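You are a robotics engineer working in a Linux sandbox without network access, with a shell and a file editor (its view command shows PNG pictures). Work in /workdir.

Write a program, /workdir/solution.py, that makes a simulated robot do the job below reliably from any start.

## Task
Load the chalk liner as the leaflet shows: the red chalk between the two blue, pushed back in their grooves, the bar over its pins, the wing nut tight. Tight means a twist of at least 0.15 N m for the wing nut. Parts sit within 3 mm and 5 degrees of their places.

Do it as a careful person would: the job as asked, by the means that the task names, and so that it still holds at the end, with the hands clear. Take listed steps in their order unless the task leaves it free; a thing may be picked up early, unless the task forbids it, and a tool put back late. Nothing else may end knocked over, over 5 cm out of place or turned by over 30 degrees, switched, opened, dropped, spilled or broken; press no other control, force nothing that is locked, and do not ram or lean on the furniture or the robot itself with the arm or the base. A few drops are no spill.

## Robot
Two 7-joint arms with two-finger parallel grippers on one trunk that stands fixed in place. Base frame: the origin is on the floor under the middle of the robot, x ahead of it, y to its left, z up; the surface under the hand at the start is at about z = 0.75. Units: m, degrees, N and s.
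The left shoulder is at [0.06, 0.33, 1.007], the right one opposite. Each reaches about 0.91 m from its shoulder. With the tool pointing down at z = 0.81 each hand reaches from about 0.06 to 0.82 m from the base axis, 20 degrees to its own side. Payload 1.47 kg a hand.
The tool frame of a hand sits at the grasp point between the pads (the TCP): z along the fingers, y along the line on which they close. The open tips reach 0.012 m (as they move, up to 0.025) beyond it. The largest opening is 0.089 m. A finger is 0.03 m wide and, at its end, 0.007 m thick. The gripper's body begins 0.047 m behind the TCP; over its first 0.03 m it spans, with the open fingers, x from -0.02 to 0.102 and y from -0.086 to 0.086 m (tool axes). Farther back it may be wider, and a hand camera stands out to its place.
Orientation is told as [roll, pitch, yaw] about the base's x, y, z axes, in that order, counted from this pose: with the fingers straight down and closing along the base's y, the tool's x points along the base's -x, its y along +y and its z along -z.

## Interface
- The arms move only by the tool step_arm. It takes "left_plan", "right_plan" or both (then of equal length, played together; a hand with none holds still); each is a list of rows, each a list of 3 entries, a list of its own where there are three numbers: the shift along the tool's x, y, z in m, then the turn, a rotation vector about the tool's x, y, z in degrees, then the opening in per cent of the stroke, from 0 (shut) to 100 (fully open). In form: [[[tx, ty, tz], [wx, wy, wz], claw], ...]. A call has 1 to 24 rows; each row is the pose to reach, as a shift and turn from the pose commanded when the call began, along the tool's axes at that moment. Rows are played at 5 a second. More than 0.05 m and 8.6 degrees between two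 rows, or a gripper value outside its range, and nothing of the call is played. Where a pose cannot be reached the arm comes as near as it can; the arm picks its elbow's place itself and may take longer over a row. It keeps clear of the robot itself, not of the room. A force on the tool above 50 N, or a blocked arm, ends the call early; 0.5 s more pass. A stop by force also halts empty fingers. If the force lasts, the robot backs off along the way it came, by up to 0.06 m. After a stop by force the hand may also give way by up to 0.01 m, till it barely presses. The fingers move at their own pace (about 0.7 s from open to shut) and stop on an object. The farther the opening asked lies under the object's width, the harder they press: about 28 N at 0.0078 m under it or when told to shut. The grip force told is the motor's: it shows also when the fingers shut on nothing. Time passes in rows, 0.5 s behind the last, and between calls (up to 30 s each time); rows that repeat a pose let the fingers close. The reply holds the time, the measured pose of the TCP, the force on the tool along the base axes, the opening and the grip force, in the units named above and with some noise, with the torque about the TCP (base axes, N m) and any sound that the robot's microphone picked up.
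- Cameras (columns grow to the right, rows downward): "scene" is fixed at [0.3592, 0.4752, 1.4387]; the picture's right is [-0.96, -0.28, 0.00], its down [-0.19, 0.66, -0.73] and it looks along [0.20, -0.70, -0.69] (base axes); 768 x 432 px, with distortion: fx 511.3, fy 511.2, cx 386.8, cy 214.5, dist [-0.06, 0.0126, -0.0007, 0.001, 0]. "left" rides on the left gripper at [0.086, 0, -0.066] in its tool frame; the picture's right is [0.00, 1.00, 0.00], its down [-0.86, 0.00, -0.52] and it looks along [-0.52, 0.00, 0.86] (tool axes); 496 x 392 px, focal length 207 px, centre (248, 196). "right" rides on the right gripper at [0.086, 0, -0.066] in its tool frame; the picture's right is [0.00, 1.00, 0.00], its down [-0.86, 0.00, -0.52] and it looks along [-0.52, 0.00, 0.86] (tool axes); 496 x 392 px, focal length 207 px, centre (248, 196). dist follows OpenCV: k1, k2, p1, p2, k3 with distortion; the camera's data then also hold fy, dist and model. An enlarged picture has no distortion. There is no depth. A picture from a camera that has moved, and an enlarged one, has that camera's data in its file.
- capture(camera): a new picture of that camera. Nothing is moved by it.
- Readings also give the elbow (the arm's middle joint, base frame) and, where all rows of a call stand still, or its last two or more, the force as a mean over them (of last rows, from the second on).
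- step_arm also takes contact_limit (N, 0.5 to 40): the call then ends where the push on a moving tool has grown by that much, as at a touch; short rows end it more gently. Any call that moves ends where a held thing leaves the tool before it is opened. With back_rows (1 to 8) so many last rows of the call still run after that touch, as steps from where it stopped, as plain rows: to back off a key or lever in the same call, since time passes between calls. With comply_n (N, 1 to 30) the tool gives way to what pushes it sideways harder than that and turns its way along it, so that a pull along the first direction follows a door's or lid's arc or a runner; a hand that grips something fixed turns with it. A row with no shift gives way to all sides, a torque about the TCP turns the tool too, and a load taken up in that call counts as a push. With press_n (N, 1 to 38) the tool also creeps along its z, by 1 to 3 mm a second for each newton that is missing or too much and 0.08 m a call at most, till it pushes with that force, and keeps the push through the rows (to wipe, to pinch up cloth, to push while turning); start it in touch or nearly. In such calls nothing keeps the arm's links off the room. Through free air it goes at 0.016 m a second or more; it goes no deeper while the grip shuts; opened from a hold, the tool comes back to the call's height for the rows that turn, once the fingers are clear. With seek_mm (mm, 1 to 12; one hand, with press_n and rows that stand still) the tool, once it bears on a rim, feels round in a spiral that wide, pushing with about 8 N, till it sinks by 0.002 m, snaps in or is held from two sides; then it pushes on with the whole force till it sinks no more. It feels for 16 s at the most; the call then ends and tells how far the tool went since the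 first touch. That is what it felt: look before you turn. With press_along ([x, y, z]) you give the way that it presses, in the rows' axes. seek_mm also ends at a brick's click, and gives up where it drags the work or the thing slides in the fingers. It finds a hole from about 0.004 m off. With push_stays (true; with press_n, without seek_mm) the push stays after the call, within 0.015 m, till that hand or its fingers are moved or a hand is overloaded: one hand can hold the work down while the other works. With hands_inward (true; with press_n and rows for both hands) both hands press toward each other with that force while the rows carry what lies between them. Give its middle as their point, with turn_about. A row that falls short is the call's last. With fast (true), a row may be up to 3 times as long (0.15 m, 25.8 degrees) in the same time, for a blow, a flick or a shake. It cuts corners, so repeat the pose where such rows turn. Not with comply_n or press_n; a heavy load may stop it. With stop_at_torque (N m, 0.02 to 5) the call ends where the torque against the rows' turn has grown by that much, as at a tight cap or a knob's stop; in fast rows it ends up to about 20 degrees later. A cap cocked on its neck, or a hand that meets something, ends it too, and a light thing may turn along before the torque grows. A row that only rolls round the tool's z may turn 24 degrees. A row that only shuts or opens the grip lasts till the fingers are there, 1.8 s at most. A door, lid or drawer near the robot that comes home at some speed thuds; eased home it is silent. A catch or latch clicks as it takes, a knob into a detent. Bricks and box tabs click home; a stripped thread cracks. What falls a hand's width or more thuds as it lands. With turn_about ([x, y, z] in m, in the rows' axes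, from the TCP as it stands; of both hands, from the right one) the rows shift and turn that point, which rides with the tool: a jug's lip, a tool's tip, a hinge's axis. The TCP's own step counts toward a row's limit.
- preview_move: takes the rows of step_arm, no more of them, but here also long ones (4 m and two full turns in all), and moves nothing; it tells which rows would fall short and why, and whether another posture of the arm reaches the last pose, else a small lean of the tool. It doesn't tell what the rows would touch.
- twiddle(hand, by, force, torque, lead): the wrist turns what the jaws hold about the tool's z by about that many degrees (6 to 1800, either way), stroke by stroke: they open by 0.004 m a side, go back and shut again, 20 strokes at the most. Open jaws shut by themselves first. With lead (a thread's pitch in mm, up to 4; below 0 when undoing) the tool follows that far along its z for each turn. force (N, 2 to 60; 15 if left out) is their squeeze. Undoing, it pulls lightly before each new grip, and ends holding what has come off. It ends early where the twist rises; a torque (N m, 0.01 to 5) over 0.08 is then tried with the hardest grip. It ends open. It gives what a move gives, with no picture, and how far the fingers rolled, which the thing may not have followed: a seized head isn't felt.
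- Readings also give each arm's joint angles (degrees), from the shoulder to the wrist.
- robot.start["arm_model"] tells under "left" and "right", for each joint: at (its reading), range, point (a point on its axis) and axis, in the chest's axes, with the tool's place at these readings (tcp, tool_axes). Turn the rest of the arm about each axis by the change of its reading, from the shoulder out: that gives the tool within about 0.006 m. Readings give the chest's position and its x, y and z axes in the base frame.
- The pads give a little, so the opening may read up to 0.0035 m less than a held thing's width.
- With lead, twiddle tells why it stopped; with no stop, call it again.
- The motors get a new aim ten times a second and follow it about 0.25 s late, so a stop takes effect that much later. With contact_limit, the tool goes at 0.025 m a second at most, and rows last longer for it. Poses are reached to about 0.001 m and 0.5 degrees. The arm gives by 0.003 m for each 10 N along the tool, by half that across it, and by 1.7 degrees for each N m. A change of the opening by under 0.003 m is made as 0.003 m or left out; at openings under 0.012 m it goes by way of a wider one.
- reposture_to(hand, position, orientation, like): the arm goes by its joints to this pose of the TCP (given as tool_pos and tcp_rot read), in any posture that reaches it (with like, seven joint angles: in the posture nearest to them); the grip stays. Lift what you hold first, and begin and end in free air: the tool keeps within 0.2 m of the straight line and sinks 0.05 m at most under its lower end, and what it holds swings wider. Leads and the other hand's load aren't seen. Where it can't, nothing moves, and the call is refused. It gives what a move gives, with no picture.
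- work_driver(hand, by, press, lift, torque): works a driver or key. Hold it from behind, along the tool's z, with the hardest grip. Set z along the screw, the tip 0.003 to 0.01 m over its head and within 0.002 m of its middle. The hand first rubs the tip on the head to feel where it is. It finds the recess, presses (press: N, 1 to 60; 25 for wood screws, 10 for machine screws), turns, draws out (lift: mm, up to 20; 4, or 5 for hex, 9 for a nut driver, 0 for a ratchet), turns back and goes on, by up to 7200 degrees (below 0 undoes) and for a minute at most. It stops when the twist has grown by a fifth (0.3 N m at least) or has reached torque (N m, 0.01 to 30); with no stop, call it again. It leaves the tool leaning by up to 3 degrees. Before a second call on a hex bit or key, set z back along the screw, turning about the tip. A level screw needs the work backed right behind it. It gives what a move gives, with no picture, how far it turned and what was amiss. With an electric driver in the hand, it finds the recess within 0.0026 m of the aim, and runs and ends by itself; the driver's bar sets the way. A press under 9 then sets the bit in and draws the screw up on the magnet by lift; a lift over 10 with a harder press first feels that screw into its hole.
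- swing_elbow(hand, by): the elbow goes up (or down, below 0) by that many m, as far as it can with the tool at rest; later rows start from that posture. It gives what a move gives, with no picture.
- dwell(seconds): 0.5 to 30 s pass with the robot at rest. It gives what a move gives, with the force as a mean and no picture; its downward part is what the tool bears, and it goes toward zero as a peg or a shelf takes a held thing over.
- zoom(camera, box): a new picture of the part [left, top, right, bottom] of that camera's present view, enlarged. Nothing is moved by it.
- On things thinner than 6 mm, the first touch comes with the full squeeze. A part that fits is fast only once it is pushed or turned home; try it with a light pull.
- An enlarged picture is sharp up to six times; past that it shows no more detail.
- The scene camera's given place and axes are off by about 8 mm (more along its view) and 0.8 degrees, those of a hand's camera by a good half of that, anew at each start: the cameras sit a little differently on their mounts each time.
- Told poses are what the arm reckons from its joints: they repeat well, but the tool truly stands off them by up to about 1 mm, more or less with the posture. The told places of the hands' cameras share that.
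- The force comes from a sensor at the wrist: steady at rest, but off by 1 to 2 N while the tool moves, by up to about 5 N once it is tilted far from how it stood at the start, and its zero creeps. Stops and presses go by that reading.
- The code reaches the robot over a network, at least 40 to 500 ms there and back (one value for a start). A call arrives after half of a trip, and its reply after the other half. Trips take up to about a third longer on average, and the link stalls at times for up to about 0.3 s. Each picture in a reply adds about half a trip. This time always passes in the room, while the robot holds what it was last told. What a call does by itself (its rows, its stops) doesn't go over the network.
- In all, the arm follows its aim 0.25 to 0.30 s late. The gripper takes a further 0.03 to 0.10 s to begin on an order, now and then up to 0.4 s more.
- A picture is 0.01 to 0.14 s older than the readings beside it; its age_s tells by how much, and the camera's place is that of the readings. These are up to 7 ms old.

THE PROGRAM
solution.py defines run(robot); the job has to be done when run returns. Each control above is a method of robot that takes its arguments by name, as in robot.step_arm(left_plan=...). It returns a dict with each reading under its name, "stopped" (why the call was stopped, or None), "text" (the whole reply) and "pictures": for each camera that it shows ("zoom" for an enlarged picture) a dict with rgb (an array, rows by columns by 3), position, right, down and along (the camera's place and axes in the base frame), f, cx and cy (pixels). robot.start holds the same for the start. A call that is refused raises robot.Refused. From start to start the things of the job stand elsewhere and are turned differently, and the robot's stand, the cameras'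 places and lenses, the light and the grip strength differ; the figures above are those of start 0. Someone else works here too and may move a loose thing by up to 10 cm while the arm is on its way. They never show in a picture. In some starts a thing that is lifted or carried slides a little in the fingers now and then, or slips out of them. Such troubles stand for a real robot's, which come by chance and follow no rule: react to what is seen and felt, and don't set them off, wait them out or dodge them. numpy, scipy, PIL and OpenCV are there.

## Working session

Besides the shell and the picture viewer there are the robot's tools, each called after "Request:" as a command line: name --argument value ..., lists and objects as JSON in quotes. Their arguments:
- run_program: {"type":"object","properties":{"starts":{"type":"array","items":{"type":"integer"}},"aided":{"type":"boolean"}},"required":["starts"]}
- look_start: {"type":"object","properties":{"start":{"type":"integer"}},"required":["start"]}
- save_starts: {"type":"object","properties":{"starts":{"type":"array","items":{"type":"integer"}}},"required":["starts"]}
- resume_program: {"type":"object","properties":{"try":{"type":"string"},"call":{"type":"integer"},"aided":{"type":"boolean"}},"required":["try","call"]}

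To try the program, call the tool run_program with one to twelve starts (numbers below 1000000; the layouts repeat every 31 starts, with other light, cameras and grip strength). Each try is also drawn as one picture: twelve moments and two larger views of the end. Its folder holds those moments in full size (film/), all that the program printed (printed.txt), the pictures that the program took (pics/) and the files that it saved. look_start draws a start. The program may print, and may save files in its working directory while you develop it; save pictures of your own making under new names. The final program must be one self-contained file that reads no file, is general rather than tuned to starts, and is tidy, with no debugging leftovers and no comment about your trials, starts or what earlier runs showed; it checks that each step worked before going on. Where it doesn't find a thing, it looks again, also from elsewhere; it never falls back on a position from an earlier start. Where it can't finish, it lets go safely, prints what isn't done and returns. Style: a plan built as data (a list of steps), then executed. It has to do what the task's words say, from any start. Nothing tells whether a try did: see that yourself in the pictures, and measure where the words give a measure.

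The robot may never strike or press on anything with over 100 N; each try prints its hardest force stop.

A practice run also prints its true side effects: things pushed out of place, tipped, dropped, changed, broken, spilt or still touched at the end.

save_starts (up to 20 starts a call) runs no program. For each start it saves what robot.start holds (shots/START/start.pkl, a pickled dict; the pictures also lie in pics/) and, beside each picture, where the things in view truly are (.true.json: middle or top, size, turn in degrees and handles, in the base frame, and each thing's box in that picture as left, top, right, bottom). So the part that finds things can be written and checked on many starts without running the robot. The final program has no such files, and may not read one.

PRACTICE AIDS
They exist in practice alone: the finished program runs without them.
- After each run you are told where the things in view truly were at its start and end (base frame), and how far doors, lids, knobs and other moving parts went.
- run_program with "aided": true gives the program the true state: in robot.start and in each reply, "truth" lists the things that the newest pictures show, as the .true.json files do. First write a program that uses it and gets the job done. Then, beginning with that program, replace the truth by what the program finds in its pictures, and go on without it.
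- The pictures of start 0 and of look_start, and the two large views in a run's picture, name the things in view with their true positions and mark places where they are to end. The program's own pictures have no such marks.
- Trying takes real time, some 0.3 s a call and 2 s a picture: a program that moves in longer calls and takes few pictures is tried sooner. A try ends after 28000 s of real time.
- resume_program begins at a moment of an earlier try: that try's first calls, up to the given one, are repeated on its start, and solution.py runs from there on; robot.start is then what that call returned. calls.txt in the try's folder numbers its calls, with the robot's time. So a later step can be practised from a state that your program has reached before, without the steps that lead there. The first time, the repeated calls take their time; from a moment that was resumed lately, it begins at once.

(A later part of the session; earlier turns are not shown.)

```bash
cd /workdir; cat dev/src/c_view.py dev/src/d_parts.py
```

```text
# -------------------------------------------------------------------------------- pictures

class View:
    """A picture with its camera; for a hand camera also the tool's pose and the fingers."""

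    def __init__(self, picture, mount=None, opening=None, balance=1.0):
        self.rgb = (picture["rgb"] * balance).astype(np.float32)
        u, _, v = np.linalg.svd(np.c_[picture["right"], picture["down"], picture["along"]])
        self.told = frame(picture["position"], u @ v)
        self.pose = self.told if mount is None else self.told @ mount
        self.f, self.centre = picture["f"], np.array([picture["cx"], picture["cy"]]) - 0.5
        self.tool = self.told @ inv(CAMERA)
        self.fingers = [] if opening is None else [(fingers_at(opening), self.tool)]

    @property
    def eye(self):
        return self.pose[:3, 3]

    def project(self, points):
        seen = apply(inv(self.pose), points)
        return seen[..., :2] / seen[..., 2:].clip(min=1e-3) * self.f + self.centre

    def on_level(self, pixels, height):
        """Where the rays through these pixels meet a level plane."""
        rays = np.c_[(np.atleast_2d(pixels) - self.centre) / self.f, np.ones(len(np.atleast_2d(pixels)))]
        rays = rays @ self.pose[:3, :3].T
        return self.eye + rays * ((height - self.eye[2]) / rays[:, 2:].clip(max=-1e-3))

    def inside(self, pixels, margin=1.0):
        return ((pixels >= margin) & (pixels <= np.array(self.rgb.shape[1::-1]) - 1 - margin)).all(axis=-1)

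    def sees(self, points, others=()):
        """Which points are in the picture, and behind neither the fingers nor the other things."""
        seen = self.inside(self.project(points))
        for shape, pose in [*self.fingers, *others]:
            back = inv(pose)
            seen &= ~shape.hides(apply(back, self.eye), apply(back, points))
        return seen

    def detail(self, point):
        """Pixels to the metre at a point; none where it is not seen."""
        return self.sees(point[None])[0] * self.f / norm(point - self.eye)

    def sample(self, image, pixels):
        pixels = np.asarray(pixels, np.float32)
        return cv2.remap(image, pixels[..., 0], pixels[..., 1], cv2.INTER_LINEAR,
                         borderMode=cv2.BORDER_REPLICATE)

    def colours(self, points, others=()):
        """The picture's colours at those of the points that it shows."""
        pixels = self.project(points[self.sees(points, others)])
        return self.sample(self.rgb, pixels[None])[0] if len(pixels) else np.zeros((0, 3))

    def from_above(self, image, corner, counts, pitch, height):
        """The image laid flat on a level plane (rows along x), and where it is known."""
        x, y = np.meshgrid(*(corner[k] + np.arange(counts[k]) * pitch for k in (0, 1)), indexing="ij")
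        pixels = self.project(np.stack([x, y, np.full_like(x, height)], axis=-1))
        clear = np.ones(self.rgb.shape[:2], np.float32)
        for shape, pose in self.fingers:
            for corners in shape.corners:
                outline = self.project(apply(pose, corners)).clip(-5000, 5000).astype(np.int32)
                cv2.fillConvexPoly(clear, cv2.convexHull(outline), 0)
        return self.sample(image, pixels), self.inside(pixels) & (self.sample(clear, pixels) > 0.99)


def ramp(value, low, high):
    return np.clip((value - low) / (high - low), 0, 1).astype(np.float32)


def tint(rgb, one, other):
    """By how much one colour channel exceeds another, whatever the brightness."""
    return (rgb[..., one] - rgb[..., other]) / (rgb[..., one] + rgb[..., other] + 20)


def green(rgb):
    return ramp(tint(rgb, 1, 0), 0.0, 0.06) * ramp(tint(rgb, 1, 2), -0.06, -0.02)


def red(rgb):
    """Red, or the pink that it turns where the picture is overexposed."""
    full = ramp(tint(rgb, 0, 1), 0.20, 0.30) * ramp(tint(rgb, 1, 2), 0.22, 0.14) * ramp(rgb[..., 0], 50, 80)
    pale = ramp(tint(rgb, 0, 1), 0.05, 0.11) * ramp(tint(rgb, 1, 2), 0.11, 0.07) * ramp(rgb[..., 0], 235, 248)
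    return np.maximum(full, pale)


def blue(rgb):
    """The chalk's soft blue, or the sky blue that it turns where the picture is overexposed."""
    full = ramp(np.abs(tint(rgb, 2, 0) - 0.4), 0.28, 0.16) * ramp(tint(rgb, 2, 1), 0.04, 0.10)
    pale = ramp(tint(rgb, 1, 0), 0.035, 0.08) * ramp(rgb[..., 2], 205, 222)
    return np.maximum(full, pale)


def brass(rgb):
    return ramp(tint(rgb, 1, 2), 0.24, 0.33) * ramp(tint(rgb, 0, 1), 0.26, 0.20)


def colour_balance(views, board):
    """Factors on red, green and blue that give the board's bare wood its usual tint."""
    bare = apply(board, box((-80, 80, 100), np.arange(-150, 151, 10), (0,)) * MM)
    rgb = np.vstack([view.colours(bare) for view in views]) + 1
    return np.array([1, 1, np.clip(np.median(rgb[:, 1] / rgb[:, 2]) / 1.41, 0.8, 1.25)])


# -------------------------------------------------------------------- fitting shapes' edges

Fit = namedtuple("Fit", "pose score count")
Edges = namedtuple("Edges", "points pixels normals slope scale offsets weights")
CONTRAST = np.array([[0.33, 0.33, 0.33], [1.0, -1.0, 0.0], [0.5, 0.5, -1.0]], np.float32).T
PEAKS = 4


def find_edges(view, shape, pose, reach, others=(), colour=None):
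    """Looks across each of the shape's visible edge points for edges in the picture.

    Gives up to PEAKS offsets (m) with weights for each point, and slope: how far the point moves
    across its edge for a shift in space.  With colour, an outline has to have that colour inside.
    """
    index, outline = shape.edges_seen(apply(inv(pose), view.eye))
    points = apply(pose, shape.at[index])
    seen = view.sees(points, others)
    index, outline, points = index[seen], outline[seen], points[seen]
    if not len(index):
        return None
    pixels = view.project(points)
    scale = norm(points - view.eye, axis=1) / view.f
    tangents = unit(view.project(points + 1e-4 * shape.along[index] @ pose[:3, :3].T) - pixels)
    normals = tangents[:, ::-1] * (1, -1)
    slope = np.stack([((view.project(points + 1e-5 * axis) - pixels) * normals).sum(axis=1)
                      for axis in np.eye(3)], axis=1) * scale[:, None] / 1e-5
    outward = (shape.one[index] + shape.other[index]) @ pose[:3, :3].T
    sign = np.where((slope * outward).sum(axis=1) < 0, -1.0, 1.0)[:, None]
    normals, slope = normals * sign, slope * sign

    span = int(np.clip(reach / np.median(scale), 2, 70)) + 4
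    steps = np.arange(-span, span + 0.25, 0.5)
    lines = pixels[:, None] + normals[:, None] * steps[:, None]
    profile = np.mean([view.sample(view.rgb, lines + side * tangents[:, None]) for side in (-1, 0, 1)], axis=0)
    plain = profile * colour(profile)[..., None] if colour in (red, blue) else profile
    change = 2 * norm(gaussian_filter1d(plain, 1.8, axis=1, order=1) @ CONTRAST, axis=2)
    strength = change / (gaussian_filter1d(profile.mean(axis=2), 4, axis=1) + 20)
    strength = strength ** 2 / (strength ** 2 + 0.04 ** 2)
    if colour is not None:
        within = gaussian_filter1d(colour(profile), 1.5, axis=1)
        drop = (np.roll(within, 5, axis=1) - np.roll(within, -5, axis=1)).clip(0, 1)
        strength *= np.where(outline[:, None], 0.3 + 0.7 * drop, 1.0)
    before, after = np.roll(change, 1, axis=1), np.roll(change, -1, axis=1)
    strength *= (change > before) & (change >= after) & (np.abs(steps) < span - 2) & view.inside(lines, 2)
    exact = steps + 0.25 * (before - after) / (before + after - 2 * change).clip(max=-1e-6)
    best = np.argsort(-strength * (1 - 0.3 * np.abs(steps) / span), axis=1)[:, :PEAKS]
    return Edges(points, pixels, normals, slope, scale,
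                 np.take_along_axis(exact, best, 1) * scale[:, None], np.take_along_axis(strength, best, 1))


def agreement(edges, moved, width):
    """How well each peak matches its edge point after that has moved across by so much."""
    width = np.maximum(width, 0.8 * edges.scale)[:, None]
    return edges.weights * np.exp(-0.5 * ((moved[..., None] - edges.offsets) / width) ** 2)


def fit(views, shape, pose, slack, others=(), colour=None, axes=np.eye(3), pivot=None, rounds=4):
    """Moves a shape till its edges lie on those in the pictures.

    slack holds how far off it may be: three shifts (mm) along and three turns about the axes.
    """
    slack = np.asarray(slack, float) * np.repeat([MM, np.pi / 180], 3)
    pivot = shape.middle if pivot is None else pivot
    random, total = np.random.default_rng(0), np.zeros(6)
    score, count = 0.0, 0
    for stage in range(rounds):
        centre, spread = apply(pose, pivot), 0.3 ** stage
        radius = norm(shape.at - pivot, axis=1).max()
        reach = spread * (norm(slack[:3]) + 0.7 * radius * slack[3:].max()) + 0.7 * MM
        found = [find_edges(view, shape, pose, reach, others, colour) for view in views]
        found = [edges for edges in found if edges]
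        if not found:
            return Fit(pose, 0.0, 0)
        edges = Edges(*(np.concatenate(field) for field in zip(*found)))
        effect = np.c_[edges.slope @ axes, np.cross(edges.points - centre, edges.slope) @ axes] * slack
        width = max(0.12 * reach, 0.15 * MM)
        some = Edges(*(field[::1 + len(effect) // 300] for field in edges))
        trials = np.r_[np.zeros((1, 6)), random.uniform(-spread, spread, (500, 6))]
        merit = agreement(some, trials @ effect[::1 + len(effect) // 300].T, 1.5 * width).max(axis=2).sum(axis=1)
        results = [settle(edges, effect, trial, total, width) for trial in trials[np.argsort(-merit)[:4]]]
        score, step = max(results, key=lambda result: result[0])
        total, count = total + step, len(effect)
        step = step * slack
        pose = frame(centre + axes @ step[:3], rot(np.degrees(axes @ step[3:]))) @ frame(-centre) @ pose
    return Fit(pose, score, count)


def best_of(fits):
    return max(fits, key=lambda one: one.score)


def settle(edges, effect, step, total, width):
    """Reweighted least squares from one guess; gives the mean agreement and the step."""
    for narrowing in (1.5, 1.2, 1, 1, 0.8, 0.7, 0.6, 0.6):
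        match = agreement(edges, effect @ step, width * narrowing)
        best = match.argmax(axis=1)[:, None]
        weight = np.take_along_axis(match, best, 1) / np.maximum(width, edges.scale)[:, None] ** 2
        target = np.take_along_axis(edges.offsets, best, 1)[:, 0]
        step = np.linalg.solve(effect.T @ (effect * weight) + 4 * np.eye(6),
                               (effect * weight).T @ target - 4 * total)
    return float(agreement(edges, effect @ step, max(width, 0.25 * MM)).max(axis=1).mean()), step


def edge_directions(image, known):
    """Two layers: how clear an edge each pixel is, times cosine and sine of twice its direction."""
    image = cv2.GaussianBlur(image, (0, 0), 0.7)
    channels = (image @ CONTRAST) / (image.mean(axis=2, keepdims=True) + 20)
    down, across = (cv2.Sobel(channels, cv2.CV_32F, *order) / 8 for order in ((0, 1), (1, 0)))
    whole = (down ** 2 + across ** 2).sum(axis=2) + 0.02 ** 2
    known = cv2.erode(known.astype(np.uint8), np.ones((5, 5), np.uint8))
    return [(layer.sum(axis=2) / whole * known).astype(np.float32)
            for layer in (across ** 2 - down ** 2, -2 * down * across)]


def best_matches(layers, draw, yaws, corner, pitch, count):
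    """Slides a turned pattern over top-down layers; gives the best (score, x, y, yaw) apart."""
    best = np.full(layers[0].shape, -np.inf, np.float32)
    best_yaw = np.zeros_like(best)
    for yaw in yaws:
        score = sum(cv2.filter2D(layer, -1, pattern, borderType=cv2.BORDER_CONSTANT)
                    for layer, pattern in zip(layers, draw(yaw)))
        best_yaw[score > best] = yaw
        best = np.maximum(best, score)
    matches = []
    for _ in range(count):
        i, j = np.unravel_index(best.argmax(), best.shape)
        matches.append((float(best[i, j]), corner[0] + i * pitch, corner[1] + j * pitch, float(best_yaw[i, j])))
        cv2.circle(best, (int(j), int(i)), int(0.008 / pitch), -1e6, -1)
    return matches


def find_mat(views, height):
    """The green mat's pose, roughly: the best green rectangle of its size within reach."""
    corner, pitch, counts = (0.2, -0.6), 4 * MM, (200, 300)
    laid = [view.from_above(green(view.rgb), corner, counts, pitch, height) for view in views]
    layer = sum((2 * image - 1) * known for image, known in laid) / np.maximum(sum(known * 1.0 for _, known in laid), 1)
    grid = np.stack(np.meshgrid(*[np.arange(-42, 43) * pitch] * 2, indexing="ij"), axis=-1)

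    def draw(yaw):
        out = (np.abs(grid @ rot(Z * yaw)[:2, :2]) - MAT_HALF).max(axis=-1)
        inner, outer = (out < 0) & (out > -0.016), (out > 0) & (out < 0.016)
        return [(inner / inner.sum() - outer / outer.sum()).astype(np.float32) / 2]

    score, x, y, yaw = best_matches([layer.astype(np.float32)], draw, range(-60, 61, 4), corner, pitch, 1)[0]
    return Fit(shift(x, y, height - MAT_TOP) @ turn(z=yaw), score, 0)


def calibrate(views, board):
    """The camera's true mounting and the board's pose, from several views of the mat's edges.

    The board's height is taken as known.  Also gives the edges' median miss in pixels.
    """
    def unpack(v):
        return (frame(v[:3] * MM, rot(v[3:6] / 10)),
                frame(board[:3, 3] + np.r_[v[6:8], 0] * MM, rot(Z * v[8] / 10) @ board[:3, :3]))

    def misses(v):
        mount, pose = unpack(v)
        rows = []
        for view, (points, pixels, normals) in zip(views, marks):
            view.pose = view.told @ mount
            rows.append(((view.project(apply(pose, points)) - pixels) * normals).sum(axis=1))
        return np.concatenate(rows + [v[:6] * 0.05])

    marks = []
    for view in views:
        own = fit([view], MAT, board, (20, 20, 12, 1.5, 1.5, 5), colour=green)
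        edges = find_edges(view, MAT, own.pose, 1 * MM, colour=green)
        if edges is None or own.score < 0.25:
            marks.append((np.zeros((0, 3)), np.zeros((0, 2)), np.zeros((0, 2))))
            continue
        good = (edges.weights[:, 0] > 0.6) & (np.abs(edges.offsets[:, 0]) < 1.5 * edges.scale)
        pixels = edges.pixels + edges.normals * (edges.offsets[:, :1] / edges.scale[:, None])
        marks.append((apply(inv(own.pose), edges.points[good]), pixels[good], edges.normals[good]))
    if sum(len(points) > 30 for points, _, _ in marks) < 3:
        raise Setback("the mat is not seen well enough to calibrate the camera")
    result = least_squares(misses, np.zeros(9), loss="soft_l1", f_scale=0.5)
    return (*unpack(result.x), float(np.median(np.abs(misses(result.x)))))


# ---------------------------------------------------------------------------------- parts

# A way to hold a part: a point between the pads and the closing line in the part's frame, the width
# there, by how much less the jaws are asked to open, how far the fingertips may reach beyond that
# point (mm), how poor a hold it is, by how much the part may shift in it (slacks for a fit), by how
# much the jaws may lean against the line, and how far the point may be from the pads' middle (mm).
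Hold = namedtuple("Hold", "point line width squeeze depths cost shifts leans asides",
                  defaults=(0, ((3, 1.5, 2, 1.5, 3, 1.5), (9, 1.5, 6, 3, 20, 3)),
                            (0, 5, -5, 10, -10), (0, 6, -6, 10.5, -10.5, 12, -12)))
GOOD_FIT = 0.45


class Part:
    """A loose thing: its shape, the ways to hold it, and where it was last seen.

    ups are the directions in its frame that point up when it rests; feet are the points under
    which it is borne.
    """
    shape, holds, symmetries, ups, feet = None, (), (np.eye(4),), (Z,), None

    def __init__(self, name, colour=None):
        self.name, self.colour, self.pose = name, colour, None

    @property
    def place(self):
        return apply(self.pose, self.shape.middle)

    def tidy(self, pose, up=Z):
        """Of the poses that look alike, the one that is most nearly right side up."""
        return pose

    def put(self, pose, level):
        """The pose lowered or raised till the part rests on what is under it."""
        return raised(pose, level(apply(pose, self.feet)) - self.bottom(pose))

    def bottom(self, pose):
        return apply(pose, self.shape.points)[:, 2].min()

    def rests(self, pose, level):
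        """The poses next to this one in which the part would rest, the nearest first."""
        ups = np.unique([(same[:3, :3] @ up).round(6) for up, same in product(self.ups, self.symmetries)], axis=0)
        ups = sorted(ups @ pose[:3, :3].T, key=lambda up: -up[2])
        middle = apply(pose, self.shape.middle)
        return [self.put(frame(middle, rot(swing(up, Z))) @ frame(-middle) @ pose, level)
                for up in ups if up is ups[0] or angle_between(up, ups[0]) < 25]

    def shown(self, views, pose, others):
        """Whether the pictures show the part's colour where it should be."""
        return True

    def slide(self, views, pose, others):
        """How far the part lies along its x from this pose, where its edges alone would not tell."""
        return 0.0

    def blobs(self, views, level, sizes):
        """Middle and direction of the patches of the part's colour, the likeliest in size first."""
        found = []
        for view in views:
            mask = cv2.GaussianBlur(self.colour(view.rgb), (0, 0), view.f / 300) > 0.4
            mask = cv2.morphologyEx(mask.astype(np.uint8), cv2.MORPH_CLOSE, np.ones((3, 3), np.uint8),
                                    iterations=round(view.f / 200))
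            _, labels, stats, _ = cv2.connectedComponentsWithStats(mask)
            for label in np.nonzero(stats[1:, cv2.CC_STAT_AREA] > 15)[0] + 1:
                pixels = np.argwhere(labels == label)[:, ::-1]
                pixels = pixels[::1 + len(pixels) // 2000]
                points = view.on_level(pixels, level(None) + 7 * MM)
                points = view.on_level(pixels, level(points[::1 + len(points) // 30], 75) + 7 * MM)
                axes = np.linalg.eigh(np.cov(points[:, :2].T))[1][:, ::-1]
                low, high = np.percentile(points[:, :2] @ axes, (1, 99), axis=0)
                misfit = np.abs(np.log((high - low + MM) / sizes)).sum()
                if misfit < 1.8 and norm(points[0] - view.eye) < 0.5:
                    found.append((misfit, np.r_[axes @ (low + high) / 2, points[0, 2]], azimuth(axes[:, 0])))
        return [blob[1:] for blob in sorted(found, key=lambda blob: blob[0])]

    def outlines(self, views, level, heights, yaws):
        """Poses at which the part's outline, seen from above, matches edges in the pictures."""
        pitch, poses = 1.5 * MM, []
        flat = self.shape.at[:, 2] > self.face - 0.9 * MM
        flat &= (self.shape.at[:, 2] < self.face + 0.2 * MM) & (np.abs(self.shape.along[:, 2]) < 0.1)
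        marks, along = self.shape.at[flat] - self.shape.middle, self.shape.along[flat]
        size = int(norm(marks[:, :2], axis=1).max() / pitch) + 4

        def draw(yaw):
            cells = np.rint(apply(turn(z=yaw), marks)[:, :2] / pitch).astype(int) + size
            twice = 2 * (np.arctan2(along[:, 1], along[:, 0]) + np.radians(yaw))
            patterns = np.zeros((2, 2 * size + 1, 2 * size + 1), np.float32)
            for pattern, wave in zip(patterns, (np.cos(twice), np.sin(twice))):
                np.add.at(pattern, tuple(cells.T), wave / len(marks))
            return patterns

        for view, height in product(views, heights):
            height += level(None) + self.face - self.shape.low[2]
            rim = view.on_level(box((0, view.rgb.shape[1]), (0, view.rgb.shape[0]), (0,))[:, :2], height)
            low, high = (np.clip(end, view.eye - 0.27, view.eye + 0.27)[:2] for end in (rim.min(0), rim.max(0)))
            layers = edge_directions(*view.from_above(view.rgb, low, ((high - low) / pitch).astype(int) + 1,
                                                      pitch, height))
            for score, x, y, yaw in best_matches(layers, draw, yaws, low, pitch, 2):
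                pose = shift(x, y, height - self.face) @ turn(z=yaw) @ shift(*-self.shape.middle[:2])
                poses.append((score, pose))
        return [pose for _, pose in sorted(poses, key=lambda entry: -entry[0])]


class Chalk(Part):
    shape, symmetries = CHALK, (np.eye(4), turn(z=180))
    feet = np.arange(-30, 31, 3)[:, None] * X * MM
    holds = [Hold(x * MM * X, Y, 2 * CHALK_RADIUS, 5.5 * MM, (6.5, 3.2), cost)
             for x, cost in ((28, 0), (-28, 0), (35.5, 0.3), (-35.5, 0.3), (0, 0))]

    def tidy(self, pose, up=Z):
        side = unit(np.cross(up, pose[:3, 0]))
        return frame(pose[:3, 3], np.c_[pose[:3, 0], side, np.cross(pose[:3, 0], side)])

    def shown(self, views, pose, others):
        """All along its middle or one side, as the light may wash out the rest."""
        lines = (apply(pose, box(range(-37, 38, 2), (side,), (0,)) * MM) for side in (0, 3.5, -3.5))
        shades = (np.vstack([view.colours(line, others) for view in views]) for line in lines)
        return any(len(rgb) > 8 and np.mean(self.colour(rgb) > 0.3) > 0.9 for rgb in shades)

    def slide(self, views, pose, others):
        """The long sides match wherever along them it lies, so this goes by where its colour ends."""
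        line, slides = apply(pose, np.arange(-70, 71)[:, None] * X * MM), np.arange(-26, 27) * MM
        misses = 0.2 * np.abs(slides) / MM
        for view in views:
            seen = line[view.sees(line, others)]
            coloured = self.colour(view.colours(seen)) > 0.3
            behind, eye = apply(inv(pose), seen + 12 * MM * unit(seen - view.eye)), apply(inv(pose), view.eye)
            misses += [(CHALK.hides(eye - X * slide, behind - X * slide) != coloured).sum() for slide in slides]
        return slides[misses.argmin()] if misses.min() < 10 * len(views) else 0.0

    def guesses(self, views, level):
        for middle, yaw in self.blobs(views, level, np.array([80, 11]) * MM):
            yield [self.put(frame(middle) @ turn(z=yaw), level)]


class Bar(Part):
    shape, face = BAR, BAR_HALF[2]
    feet = box(np.arange(-40, 41, 5), (-19.5, 19.5), (0,)) * MM
    holds = [Hold(np.zeros(3), Y, 2 * BAR_HALF[1], 8 * MM, (6.5, 2.2))]

    def tidy(self, pose, up=Z):
        return pose if pose[:3, 2] @ up > 0 else pose @ turn(y=180)

    def guesses(self, views, level):
        for pose in self.outlines(views, level, (-BOARD_THICKNESS, 0, 8 * MM), range(0, 180, 3)):
            yield [self.put(pose @ turn(z=yaw), level) for yaw in (0, 180)]


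class Nut(Part):
    """It stands on its foot, lies on the tops of its wings, or lies on its hub, rolled to some degree."""
    shape, symmetries, feet = NUT, (np.eye(4), turn(z=180)), np.array([(0, 0, 4.5 * MM)])
    ups = [Z, rot(X * -30)[:, 1], *(rot(Z * roll)[:, 1] for roll in (0, 16, -16, 24, -24))]
    pinch = Hold(np.array([0, 0, 13.5]) * MM, Y, 2.8 * MM, 2.8 * MM, (3.2,), 0, ((0, 1, 4, 1, 0, 1),))
    loosely = ((3, 1.5, 2, 3, 3, 3), (5, 1.5, 5, 17, 20, 10))
    tips = Hold(WING_TIP[2] * Z, X, 2 * WING_TIP[0], 7 * MM, (7, 5.2, 3.7), 1, loosely, (0,))
    ends = Hold(NUT.middle, Z, NUT.high[2], 7 * MM, (5.4, 4.2), 1.5, loosely, (0, 5, -5), (0,))
    holds = [pinch, tips, ends]

    def bottom(self, pose):
        """A wing's tip does not count: it may hang over an edge."""
        return apply(pose, NUT.points[np.abs(NUT.points[:, 0]) < 12 * MM])[:, 2].min()

    def shown(self, views, pose, others):
        """Only the round hub counts: the flat wings may glare."""
        hub = apply(pose, box((-3.5, 0, 3.5), (-3.5, 0, 3.5), (2, 4.5, 7)) * MM)
        rgb = np.vstack([view.colours(hub, others) for view in views])
        return not len(rgb) or np.mean(self.colour(rgb) > 0.2) > 0.25

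    def guesses(self, views, level):
        rests = [turn(z=yaw) @ turn(*swing(up, Z))
                 for up in self.ups[:5] for yaw in range(0, 360 if up[1] else 180, 30)]
        for middle, _ in self.blobs(views, level, np.array([27, 15]) * MM):
            yield [self.put(frame(middle) @ rest @ frame(-NUT.middle), level) for rest in rests]

    def tumbles(self, view, middle):
        """Poses near a point, at any angle, in which its silhouette best covers its colour."""
        centre, cell = view.project(middle), MM * view.f / norm(middle - view.eye)
        grid = np.stack(np.meshgrid(*[np.arange(-32, 33)] * 2), axis=-1)
        patch, found = 2 * self.colour(view.sample(view.rgb, centre + grid * cell)) - 1, []
        for axes in Rotation.from_quat(np.random.default_rng(0).normal(size=(3000, 4))).as_matrix():
            pose, silhouette = frame(middle, axes) @ frame(-NUT.middle), np.zeros((45, 45), np.float32)
            for corners in NUT.corners:
                outline = 16 * ((view.project(apply(pose, corners)) - centre) / cell + 22)
                cv2.fillConvexPoly(silhouette, cv2.convexHull(outline.astype(np.int32)), 1, shift=4)
            _, cover, _, at = cv2.minMaxLoc(cv2.matchTemplate(patch, silhouette, cv2.TM_CCORR))
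            found.append((cover, frame(view.pose[:3, :2] @ (np.array(at) - 10) * MM) @ pose))
        return [pose for _, pose in sorted(found, key=lambda entry: -entry[0])[:24]]


class Holder(Part):
    shape, face = HOLDER, HOLDER_TOP
    feet = box((-40, 40), (-60, 0), (0,)) * MM
    holds = [Hold(np.array([0, 38, 8]) * MM, X, 23.5 * MM, 8 * MM, (5,))]

    def guesses(self, views, level):
        for pose in self.outlines(views, level, (MAT_TOP, -BOARD_THICKNESS / 2), range(0, 360, 3)):
            yield [self.put(pose, level)]
```

```bash
cd /workdir; cat dev/src/e_cell.py
```

```text
# --------------------------------------------------------------- the workplace and its things

TABLE_ABOUT = 0.75
LOOKING_HEIGHT, OVERVIEW_HEIGHT = 0.10, 0.19
# How far a fit may move a thing: three shifts (mm) and three turns (degrees).
RESTING, TUMBLED, ANYHOW = (5, 5, 0.3, 0.6, 0.6, 5), (5, 5, 7, 14, 14, 5), (3, 3, 7, 15, 15, 15)
Load = namedtuple("Load", "hand part held grip")


def around(shape, pose, margin):
    """Points that enclose a shape with a margin."""
    return np.vstack([apply(pose, shape.points) + margin * way for way in (X, -X, Y, -Y)])


class Cell:
    """The two hands, what is known of the things, and the ways to look at them and move among them."""

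    def __init__(self, robot):
        self.robot = robot
        self.right, self.left = self.hands = Hand(robot, "right"), Hand(robot, "left")
        self.board = None
        self.holder, self.bar, self.nut = Holder("holder"), Bar("bar"), Nut("wing nut", brass)
        self.chalks = [Chalk("blue chalk", blue), Chalk("red chalk", red), Chalk("blue chalk", blue)]
        self.parts = [self.holder, *self.chalks, self.bar, self.nut]
        self.parked = set()
        self.obstacles = []     # (shape, pose) of unseen things that the fingers have met
        self.missed = None      # the part and the place at which a look from the grasp last missed it
        self.load = None
        self.clamped = False
        self.sides = cycle((-100, 100, 0))

    def things(self, *but):
        if self.load:
            self.load.part.pose = self.load.hand.pose @ self.load.held
        return [(BOARD, self.board)] + [(part.shape, part.pose) for part in self.parts
                                        if part.pose is not None and part not in but]

    def level(self, part, points, share=100):
        """The height of what may lie under this part at these points; with none, the board's."""
        if points is None:
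            return self.board[2, 3]
        above = self.parts[[type(other) for other in self.parts].index(type(part)):]
        heights = [shape.height(apply(inv(pose), points)) + pose[2, 3] for shape, pose in self.things(*above)]
        return max(np.percentile(np.max(heights, axis=0).clip(min=0), share, method="lower"),
                   self.board[2, 3] - BOARD_THICKNESS)

    def overhangs(self, part, pose):
        """Whether the part stands out over the board's edge, where it may have tipped."""
        points = apply(inv(self.board) @ pose, part.shape.points)[:, :2]
        return np.maximum(BOARD.low[:2] - points, points - BOARD.high[:2]).max() > 5 * MM

    def room(self, tool, opening, *but):
        """The least room around the hand at this pose; the gripper's body has to keep farther off."""
        least = np.inf
        for shape, pose in [(SURROUNDINGS, self.board), *self.obstacles, *self.things(*but)]:
            least = min(least, gap(fingers_at(opening), tool, shape, pose),
                        gap(GRIPPER, tool, shape, pose, 25 * MM) - 6 * MM)
            if least < 0:
                break
        return least

    # ---- moving about

    def passable(self, hand, start, goal):
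        """Whether the straight way between two poses is within reach and clear of everything."""
        carried = self.load[1:2] if self.load else ()
        for tool in hand.route(start, goal, 0.02)[::-2]:
            if hand.spare_reach(tool) < 2 * MM or self.room(tool, max(hand.asked, hand.opening), *carried) < 7 * MM:
                return False
            if carried and any(gap(carried[0].shape, tool @ self.load.held, shape, pose) < 10 * MM
                               for shape, pose in self.things(*carried)):
                return False
        return True

    def travel(self, hand, goal, within=2 * MM):
        """Brings a hand to a pose over the things, on the lowest way that is clear."""
        for other in self.hands:
            if other is not hand or (hand.cramped and not self.load):
                self.park(other)
        self.parked.discard(hand)
        lowest = self.board[2, 3] + (0.064 if self.load else 0.075)
        for lift, inward in product(np.arange(0, 0.16, 0.012), (0, 0.06)):
            ends = [raised(end, max(0, lowest + lift - end[2, 3])) for end in (hand.pose, goal)]
            vias = [hand.drawn_in(end, inward) for end in ends] if inward else []
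            way = [ends[0], *vias, ends[1]]
            if all(self.passable(hand, a, b) for a, b in zip(way, way[1:])):
                break
        else:
            way = [hand.drawn_in(raised(end, max(0, lowest + 0.1 - end[2, 3]))) for end in (hand.pose, goal)]
        step = 0.02 if self.load else 0.04
        for pose in way:
            if min(norm(hand.pose - pose), norm(goal - pose)) > MM:
                hand.go(pose, 8 * MM, step)
        hand.go(goal, within, step)

    def park(self, hand):
        """Takes a hand up and aside, out of the other one's way, with the arm in a roomy posture."""
        if hand in self.parked:
            return
        rest = tool_pose(hand.shoulder + (0.39, -0.17 * hand.sense, 0), -90 * hand.sense)
        if hand.place[2] < TABLE_ABOUT + 0.15:
            hand.move(raised(hand.pose, 0.05))
            hand.move(hand.drawn_in(raised(hand.pose, 0.06), 0.05))
        hand.move(rest)
        if hand.joints[1] < 30 or hand.cramped or hand.off(rest)[0] > 0.02:
            hand.reposture(rest)
        if hand.off(rest)[0] > 0.02:
            raise Setback(f"the {hand.side} hand does not get out of the way")
        self.parked.add(hand)

    def viewpoint(self, hand, target, height, wrist):
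        """A pose from which the hand's camera looks down on a point, and how poor it is."""
        options = []
        for yaw in range(0, 360, 20):
            wish = tool_pose(target + height * Z, yaw) @ shift(x=-0.45 * height)
            tool = hand.drawn_in(wish)
            x, y, z = apply(inv(tool @ CAMERA), target)
            if hand.can(tool) and self.room(tool, STROKE) > 10 * MM:
                options.append((abs(hand.wrist_at(tool) - wrist) / 200 + norm(tool - wish) / 0.04
                                + 4 * max(0, abs(x / z) - 0.5) + 8 * max(0, abs(y / z + 0.3) - 0.35), tool))
        return min(options, key=lambda option: option[0], default=(np.inf, None))

    def look_at(self, target, height, wrist=None):
        """Brings the handiest camera over a point, the wrist near that angle or as it is; gives its hand."""
        options = [(*self.viewpoint(hand, target, height, hand.wrist if wrist is None else wrist), hand)
                   for hand in self.hands]
        _, tool, hand = min(options, key=lambda option: option[0] + 1.5 * (option[2] in self.parked))
        if tool is None:
            raise Setback("no camera can be brought there")
        hand.asked = STROKE
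        self.travel(hand, tool, 10 * MM)
        return hand

    # ---- finding things

    def possible(self, part, pose):
        """Whether the part could lie there: not on the leaflet, and not where its twin is."""
        place = apply(pose, part.shape.middle)
        x, y, _ = apply(inv(self.board), place)
        twins = [other for other in self.parts
                 if other is not part and other.name == part.name and other.pose is not None]
        return (-0.35 < x < BOARD.high[0] and abs(y) < 0.42
                and all(norm((other.place - place)[:2]) > 8 * MM for other in twins))

    def fit(self, part, views, pose, slack):
        """The part's fit at rest near a pose; it may turn out to lie higher or aslant."""
        def fitted(start, slack):
            one = fit(views, part.shape, start, slack, others, part.colour)
            sunk = sum(np.mean(shape.distance(apply(inv(there) @ one.pose, part.shape.at)) < -1.5 * MM)
                       for shape, there in others)
            return one if sunk < 0.12 and one.count >= 25 else one._replace(score=0.0)

        others = self.things(part)
        rests = [pose] if slack is ANYHOW else part.rests(pose, partial(self.level, part))
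        found = best_of(fitted(rest, slack) for rest in (rests if slack is RESTING else rests[:1]))
        slide = part.slide(views, found.pose, others)
        if abs(slide) > 2 * MM:
            found = fitted(found.pose @ shift(slide), slack)
        aslant = np.abs(apply(rests[0], part.shape.points) - apply(pose, part.shape.points)).max() > 2 * MM
        poor = found.score < 0.52 and (aslant or found.score > 0.2) and part is not self.holder
        if slack is RESTING and (poor or (part in (self.holder, self.bar) and self.overhangs(part, found.pose))):
            tumbled = fitted(pose if aslant else found.pose, TUMBLED)
            found = tumbled if tumbled.score > found.score + 0.12 else found
        if not part.shown(views, found.pose, others) or not self.possible(part, found.pose):
            return found._replace(score=0.0)
        return found._replace(pose=part.tidy(found.pose))

    def fit_nut(self, views, rests):
        """The nut's best fit in one of these poses at rest, or else caught on an edge at any angle."""
        place = apply(rests[0], NUT.middle)
        view = max(views, key=lambda view: view.detail(place))
        found = best_of(self.fit(self.nut, [view], pose, (*RESTING[:5], 16)) for pose in rests)
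        if found.score > 0.52:
            return found
        tumbled = best_of(self.fit(self.nut, [view], pose, ANYHOW) for pose in self.nut.tumbles(view, place))
        return tumbled if tumbled.score > found.score + 0.08 else found

    def candidates(self, part, views):
        """Fits of the part anywhere in the pictures, the best first."""
        groups = (group for group in part.guesses(views, partial(self.level, part)) if self.possible(part, group[0]))
        found = []
        for group in islice(groups, 5):
            if part is not self.nut:
                found.append(best_of(self.fit(part, views, pose, RESTING) for pose in group))
                continue
            found.append(self.fit_nut(views, group))
            if found[-1].score > GOOD_FIT:
                break
        return sorted(found, key=lambda one: -one.score)

    def still_there(self, part, view):
        """Brings the part's pose up to date if the picture shows it about where it was."""
        found = self.fit(part, [view], part.pose, RESTING)
        if found.score > GOOD_FIT:
            self.update(part, found.pose)
        return found.score > GOOD_FIT

    def look_again(self, part, hand):
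        """A last look at a part from the hand that goes for it.

        Where such a look has missed it before and it was found there all the same, the view is to blame.
        """
        if not self.still_there(part, hand.close_up(around(part.shape, part.pose, 10 * MM))):
            missed, self.missed = self.missed, (part, part.place)
            if missed is None or missed[0] is not part or norm(missed[1] - part.place) > 4 * MM:
                raise Setback(f"the {part.name} is no longer where it was")

    def update(self, part, pose):
        """Notes a part's new pose; what lies on the holder goes along with that."""
        if part is self.holder and part.pose is not None:
            carried = self.load.part if self.load else None
            for other in self.parts[1:]:
                if other.pose is not None and other is not carried:
                    x, y, z = apply(inv(part.pose), other.place)
                    if abs(x) < 0.045 and -0.075 < y < 0 and GROOVE_FLOOR < z:
                        other.pose = pose @ inv(part.pose) @ other.pose
        part.pose = pose

    def follow_board(self, view):
        """Keeps up with the board, which lies loose on the table."""
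        found = fit([view], MAT, self.board, (6, 6, 0.1, 0.1, 0.1, 2), self.things()[1:], green)
        if found.count < 40:
            return
        if found.score < GOOD_FIT:
            rough = find_mat([view], self.board[2, 3] + MAT_TOP)
            found = fit([view], MAT, rough.pose, (15, 15, 0.1, 0.1, 0.1, 4), self.things()[1:], green)
        moved = norm(apply(found.pose, MAT.points) - apply(self.board, MAT.points), axis=1).max()
        if found.score > GOOD_FIT and moved > 3 * MM:
            self.board = shift(*found.pose[:2, 3], self.board[2, 3]) @ turn(z=azimuth(found.pose[:3, 0]))

    def confirm(self, part):
        """Takes a close look where the part is thought to be; tells whether it was found there."""
        for _ in range(2):
            aim = part.place
            hand = self.look_at(aim, LOOKING_HEIGHT)
            view = hand.close_up(around(part.shape, part.pose, 18 * MM))
            found = [self.fit(part, [view], part.pose, RESTING)]
            if found[0].score < 0.6 or (part is self.nut and part.pose[2, 2] < 0.9):
                found += self.candidates(part, [view])[:1]
            best = best_of(found)
            if best.score < GOOD_FIT:
                return False
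            self.update(part, best.pose)
            if norm(part.place - aim) < 12 * MM:
                break
        return True

    def locate(self, part):
        """Finds a part: where it was last seen, else around there, else all over the workplace.

        Each search looks from another side than the one before it.
        """
        last = [] if part.pose is None else [part.place]
        if last and self.confirm(part):
            return
        spots = apply(self.board, box((0.06, -0.07, -0.2), (-0.2, 0, 0.2), (0,)))
        spots = sorted(spots, key=lambda spot: norm(spot - (last or [apply(self.board, 0.1 * X)])[0]))
        wrist = next(self.sides)
        for spot in [*last, *spots]:
            hand = self.look_at(spot, OVERVIEW_HEIGHT, wrist)
            views = [hand.picture()]
            self.follow_board(views[0])
            if part.colour:
                views.append(hand.close_up(spot + box((-0.11, 0.11), (-0.12, 0.12), (0,))))
            for found in self.candidates(part, views)[:2]:
                if found.score > 0.3:
                    self.update(part, found.pose)
                    if self.confirm(part):
                        return
        part.pose = None
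        raise Setback(f"the {part.name} is nowhere to be seen")
```

```bash
cd /workdir; cat dev/src/f_handle.py
```

```text
# ------------------------------------------------------------------- picking up, putting down

# tool: the pose in which the part is taken; held: the part's pose in the tool's frame after that.
Grip = namedtuple("Grip", "cost tool held hold opening")
HOVER = 30 * MM
NUT_LEAN = 22       # a nut let go at this angle from upright falls onto its foot
RAKE = 40 * MM      # how far a part that lies out of reach is drawn in at a time


def grips(part, pose, holds):
    """Ways to take the part as it lies, the best first; whether they are free is not yet known."""
    found = []
    for hold, side in product(holds, (1, -1)):
        point, line = apply(pose, hold.point), side * pose[:3, :3] @ hold.line
        if abs(line[2]) > 0.48:
            continue
        across = unit(np.cross(line, -Z))
        square = frame(axes=np.c_[across, line, np.cross(across, line)])
        for tilt, lean in product((0, 6, -6, 12, -12, 24, -24, 36, -36, -48, -60), hold.leans):
            axes = square @ turn(x=lean) @ turn(y=tilt)
            squared = frame(point, rot(swing(line, axes[:3, 1]))) @ frame(-point) @ pose
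            for aside, (rank, depth) in product(hold.asides, enumerate(hold.depths)):
                tool = frame(point) @ axes @ shift(-aside * MM, 0, depth * MM - tip_reach(hold.width))
                held = part.tidy(inv(tool) @ squared, -Z)
                cost = (hold.cost + abs(tilt) / 12 + abs(lean) / 7 + 0.4 * rank + 0.03 * abs(aside)
                        + 0.4 * (abs(aside) > 11) + (apply(held, part.shape.middle)[0] < -15 * MM))
                found.append(Grip(cost, tool, held, hold, hold.width + 10 * MM))
    return sorted(found, key=lambda grip: grip.cost)


def able_hands(cell, *tools):
    """The hands that can come down to all of these poses, the one that is at work first."""
    return [hand for hand in sorted(cell.hands, key=lambda hand: hand in cell.parked)
            if all(hand.can(tool) and hand.can(raised(tool, HOVER)) for tool in tools)]


def plan(cell, part, pose, goals, suits=None):
    """The best (hand, grip, goal) that takes the part from this pose to one of the goals, or None."""
    for grip in filter(suits, grips(part, pose, part.holds)):
        if able_hands(cell, grip.tool) and free(cell, part, grip, grip.tool):
            for hand, goal in product(able_hands(cell, grip.tool), goals):
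                tool = goal @ inv(grip.held)
                if hand.can(tool) and hand.can(raised(tool, HOVER)) and free(cell, part, grip, tool):
                    return hand, grip, goal
    return None


def free(cell, part, grip, tool, margin=0.7 * MM):
    """Whether the fingers have room to come down at this pose, and to shut."""
    return cell.room(tool, grip.hold.width, part) > margin and all(
        cell.room(raised(tool, height), grip.opening, part) > margin + height / 8 for height in (0, 8 * MM, HOVER))


def lay_bys(cell, part, rests):
    """Poses in which the part could be put down on the free table in front of the board."""
    poses = []
    for y, yaw, rest in product((0.06, -0.03, 0.15, -0.13), range(0, 360, 30), rests):
        pose = cell.board @ shift(-0.16, y) @ turn(z=yaw) @ rest @ frame(-part.shape.middle)
        pose = raised(pose, cell.board[2, 3] - BOARD_THICKNESS - part.bottom(pose))
        if all(gap(part.shape, pose, *thing) > 12 * MM for thing in cell.things(part)):
            poses.append(pose)
    return poses


def ledges(cell):
    """Poses in which the nut lies on the board's front edge, its lower wing sticking out over it.

    The pads end short of the fingertips, so only there can they get behind that wing's tip.
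    """
    nut, poses = cell.nut, []
    for y, side, same in product((0.07, 0.135, -0.15), (90, -90), nut.symmetries):
        pose = cell.board @ shift(BOARD.low[0] + 11.5 * MM, y) @ turn(y=-16) @ turn(x=side) @ same
        pose = raised(pose, cell.board[2, 3] - nut.bottom(pose))
        if all(gap(NUT, pose, *thing) > 12 * MM for thing in cell.things(nut)[1:]):
            poses.append(pose)
    return poses


def descend(cell, hand, tool, force):
    """Feels the way down to a pose; where the fingers meet something, the next plans keep clear."""
    if hand.feel(tool, force) and hand.place[2] > tool[2, 3] + 1.5 * MM:
        cell.obstacles.append((under_fingertips(hand.opening), hand.pose))
        raise Setback("the fingers met something on their way down")


def straddle(cell, part, hand, grip):
    """Lowers the open fingers round the part, looking once more from above it and once down there.

    Gives the part's pose in the tool's frame as it will be when they are shut.
    """
    def look():
        before = apply(part.pose, grip.hold.point)
        cell.look_again(part, hand)
        if abs(part.pose[2, :3] @ grip.hold.line - planned[2, :3] @ grip.hold.line) > 0.2:
            raise Setback(f"the {part.name} has rolled")
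        return apply(part.pose, grip.hold.point) - before

    hand.asked, planned = grip.opening, part.pose
    cell.travel(hand, raised(grip.tool, HOVER))
    moved, point = look(), apply(part.pose, grip.hold.point)
    tool = frame(point) @ turn(z=rotvec(part.pose @ inv(planned))[2]) @ frame(moved - point) @ grip.tool
    if not free(cell, part, grip, tool, -0.5 * MM):
        raise Setback(f"there is no room beside the {part.name}")
    descend(cell, hand, raised(tool, 14 * MM), 5)
    hand.go(raised(tool, 14 * MM), 0.7 * MM)
    descend(cell, hand, tool, 3)
    moved = look()
    if norm(moved) > 3.5 * MM:
        raise Setback(f"the {part.name} has moved")
    return frame((moved + tool[:3, 3] - hand.place) @ tool[:3, :3] * (1, 0, 1)) @ grip.held


def shut(hand, part, grip, least):
    """Shuts the fingers, which have to stop between the least width and the planned one."""
    hand.jaws(grip.hold.width - grip.hold.squeeze)
    if not hand.holding or not least < hand.opening < grip.hold.width + 1.5 * MM:
        hand.jaws(grip.opening)
        raise Setback(f"the fingers did not shut on the {part.name}")


def lift(cell, load):
    cell.load, cell.obstacles = load, []
    if load.hand.feel(raised(load.hand.pose, 15 * MM), 6, step=4 * MM):
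        raise Setback(f"the {load.part.name} does not come up")


def pick(cell, part, hand, grip):
    held = straddle(cell, part, hand, grip)
    shut(hand, part, grip, grip.hold.width - 4 * MM)
    lift(cell, Load(hand, part, held, grip))
    check_load(cell)


def check_load(cell):
    """Makes sure that the part is still in the fingers, and measures how it sits there."""
    hand, part, held, grip = cell.load
    others = cell.things(part)[1:]
    if not hand.holding:
        raise Setback(f"the {part.name} has left the fingers")
    view = hand.close_up(around(part.shape, hand.pose @ held, 8 * MM))
    found = best_of(fit([view], part.shape, view.tool @ held, slack, others, part.colour, view.tool[:3, :3],
                        grip.hold.point) for slack in grip.hold.shifts)
    if found.score < 0.33:
        raise Setback(f"the {part.name} sits oddly in the fingers")
    cell.load = cell.load._replace(held=part.tidy(inv(view.tool) @ found.pose, -Z))
    part.pose = hand.pose @ cell.load.held


def let_go(cell):
    """Opens the fingers and takes the hand up off the part."""
    hand, part, held, grip = cell.load
    cell.load = None
    part.pose = part.rests(part.tidy(hand.pose @ held), partial(cell.level, part))[0]
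    hand.jaws(grip.opening)
    hand.move(raised(hand.pose, HOVER), 10 * MM)


def set_down(cell):
    """Lowers what is carried till it touches what is under it, and lets go."""
    hand, part, held, _ = cell.load
    above_table = part.bottom(hand.pose @ held) - cell.board[2, 3] + BOARD_THICKNESS
    hand.feel(raised(hand.pose, -above_table - 3 * MM), 2.5, step=2.5 * MM)
    let_go(cell)


def put_down(cell, goal):
    """Takes what is carried to a pose on the table or the board."""
    hand, part = cell.load[:2]
    cell.travel(hand, raised(goal, 22 * MM) @ inv(cell.load.held))
    check_load(cell)
    tool = goal @ inv(cell.load.held)
    if not hand.can(tool) or cell.room(tool, hand.opening, part) < -MM:
        tool = frame(goal[:3, 3] - part.pose[:3, 3]) @ hand.pose
    hand.move(raised(tool, 10 * MM), 5 * MM)
    set_down(cell)


def carry_to_table(cell):
    """Takes what is held over a free spot of the table, turning it as little as it can.

    It keeps far from the mat's middle, as the holder may just have been moved from there.
    """
    hand, part, held, _ = cell.load
    hand.move(raised(hand.pose, HOVER), 10 * MM)
    spots = lay_bys(cell, part, [frame(axes=(hand.pose @ held)[:3, :3])])
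    tools = [tool for tool in (raised(spot, HOVER) @ inv(held) for spot in spots)
             if hand.can(tool) and cell.room(raised(tool, 3 * MM - HOVER), hand.opening, part) > 0]
    if tools:
        cell.travel(hand, min(tools, key=lambda tool: hand.off(tool)[1] * MM - norm((tool @ held - cell.board)[:2, 3])))


def scoop(cell, part):
    """Takes a part that offers no proper hold to the table, between jaws from any side that has room.

    Tells whether there was such a side; wide and slanting jaws would only squeeze the part out.
    """
    holds, middle = [], part.feet.mean(axis=0)
    for yaw in range(0, 180, 10):
        line = rot(Z * yaw)[:, 0] @ part.pose[:3, :3]
        along = (part.shape.points - middle) @ line
        width = np.ptp(along)
        if width < 70 * MM:
            holds.append(Hold(middle + line * (along.max() - width / 2), line, width, width, (5.2, 3.5),
                              width / (20 * MM), leans=(0,)))
    ways = grips(part, part.pose, holds)
    for grip in ways:
        if grip.cost < ways[0].cost + 2.5 and able_hands(cell, grip.tool) and free(cell, part, grip, grip.tool):
            hand = able_hands(cell, grip.tool)[0]
            held = straddle(cell, part, hand, grip)
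            shut(hand, part, grip, 2 * MM)
            lift(cell, Load(hand, part, held, grip))
            carry_to_table(cell)
            set_down(cell)
            return True
    return False


def rakings(cell, part):
    """Ways to draw a part inward with a corner of the shut fingers: (catch, hand, tool, pull), the best first."""
    claw, points, found = fingers_at(0), apply(part.pose, part.shape.at), []
    for hand, yaw, tilt in product(cell.hands, range(-60, 61, 20), (12, 24, 36)):
        along = turn(z=yaw)
        pull = -RAKE * along[:3, 0]
        slant = along @ tool_pose((0, 0, 0), 180) @ turn(y=tilt) @ shift(FINGER_HALF, 0, -tip_reach(0))
        if not hand.can(raised(frame(part.place) @ slant, HOVER)) or any(
                gap(part.shape, frame(pull * share + 3 * MM * Z) @ part.pose, *thing) < MM
                for share, thing in product((0.3, 0.6, 1), cell.things(part))):
            continue
        for corner in box(np.arange(-4, 25, 2), np.arange(-12, 13, 3), (2, 4, 6, 8)) * MM:
            tool = shift(*part.place[:2], part.bottom(part.pose)) @ frame(apply(along, corner)) @ slant
            if claw.distance(apply(inv(tool), points), 2 * MM).min() > MM:
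                caught = claw.distance(apply(inv(frame(pull / 5) @ tool), points)) < -0.5 * MM
                found.append((caught.mean() * along[0, 0], hand, tool, pull))
    return sorted((way for way in found if way[0] > 0.005), key=lambda way: -way[0])


def rake(cell, part):
    """Draws a part that no jaws can take toward the robot."""
    for _, hand, tool, pull in rakings(cell, part):
        if hand.can(raised(tool, HOVER)) and all(cell.room(frame(pull * share) @ tool, 0, part) > MM
                                                 for share in (0, 0.5, 1)):
            hand.asked, before = STROKE / 2, part.place
            cell.travel(hand, raised(tool, HOVER))
            cell.look_again(part, hand)
            tool = frame((part.place - before) * LEVEL) @ tool
            hand.jaws(0)
            hand.go(raised(tool, 14 * MM), 0.7 * MM)
            hand.feel(tool, 2.5, step=2 * MM)
            hand.feel(frame(pull) @ hand.pose, 5)
            hand.move(raised(hand.pose, HOVER), 10 * MM)
            part.pose = frame(pull / 2) @ part.pose
            return
    raise Setback(f"the {part.name} lies where no hand can take it")


def set_aside(cell, part, seats=(), suits=None):
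    """Moves the part to the table, to where it can be taken for one of the seats.

    A nut that lies on its side is stood up there, if need be by way of the board's edge.
    """
    if part is cell.nut and part.pose[2, 2] < 0.7:
        standing = lay_bys(cell, part, [turn(x=lean) for lean in (NUT_LEAN, -NUT_LEAN)])
        move = plan(cell, part, part.pose, standing, tips_only) or plan(cell, part, part.pose, ledges(cell))
    else:
        handy = (pose for pose in lay_bys(cell, part, [np.eye(4)])
                 if not seats or plan(cell, part, pose, seats, suits))
        move = plan(cell, part, part.pose, list(islice(handy, 16)))
    if move:
        pick(cell, part, *move[:2])
        put_down(cell, move[2])
    elif not scoop(cell, part):
        cell.obstacles = []
        rake(cell, part)


def fetch(cell, part, seats, suits):
    """Takes the part with a grip that suits one of its seats on the holder, and gives that seat."""
    for _ in range(8):
        cell.locate(part)
        goals = [cell.holder.pose @ seat for seat in seats]
        move = plan(cell, part, part.pose, goals, suits)
        if move:
            pick(cell, part, *move[:2])
            return inv(cell.holder.pose) @ move[2]
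        set_aside(cell, part, goals, suits)
    raise Setback(f"the {part.name} could not be taken so as to fit")


def tips_only(grip):
    return grip.hold is Nut.tips
```

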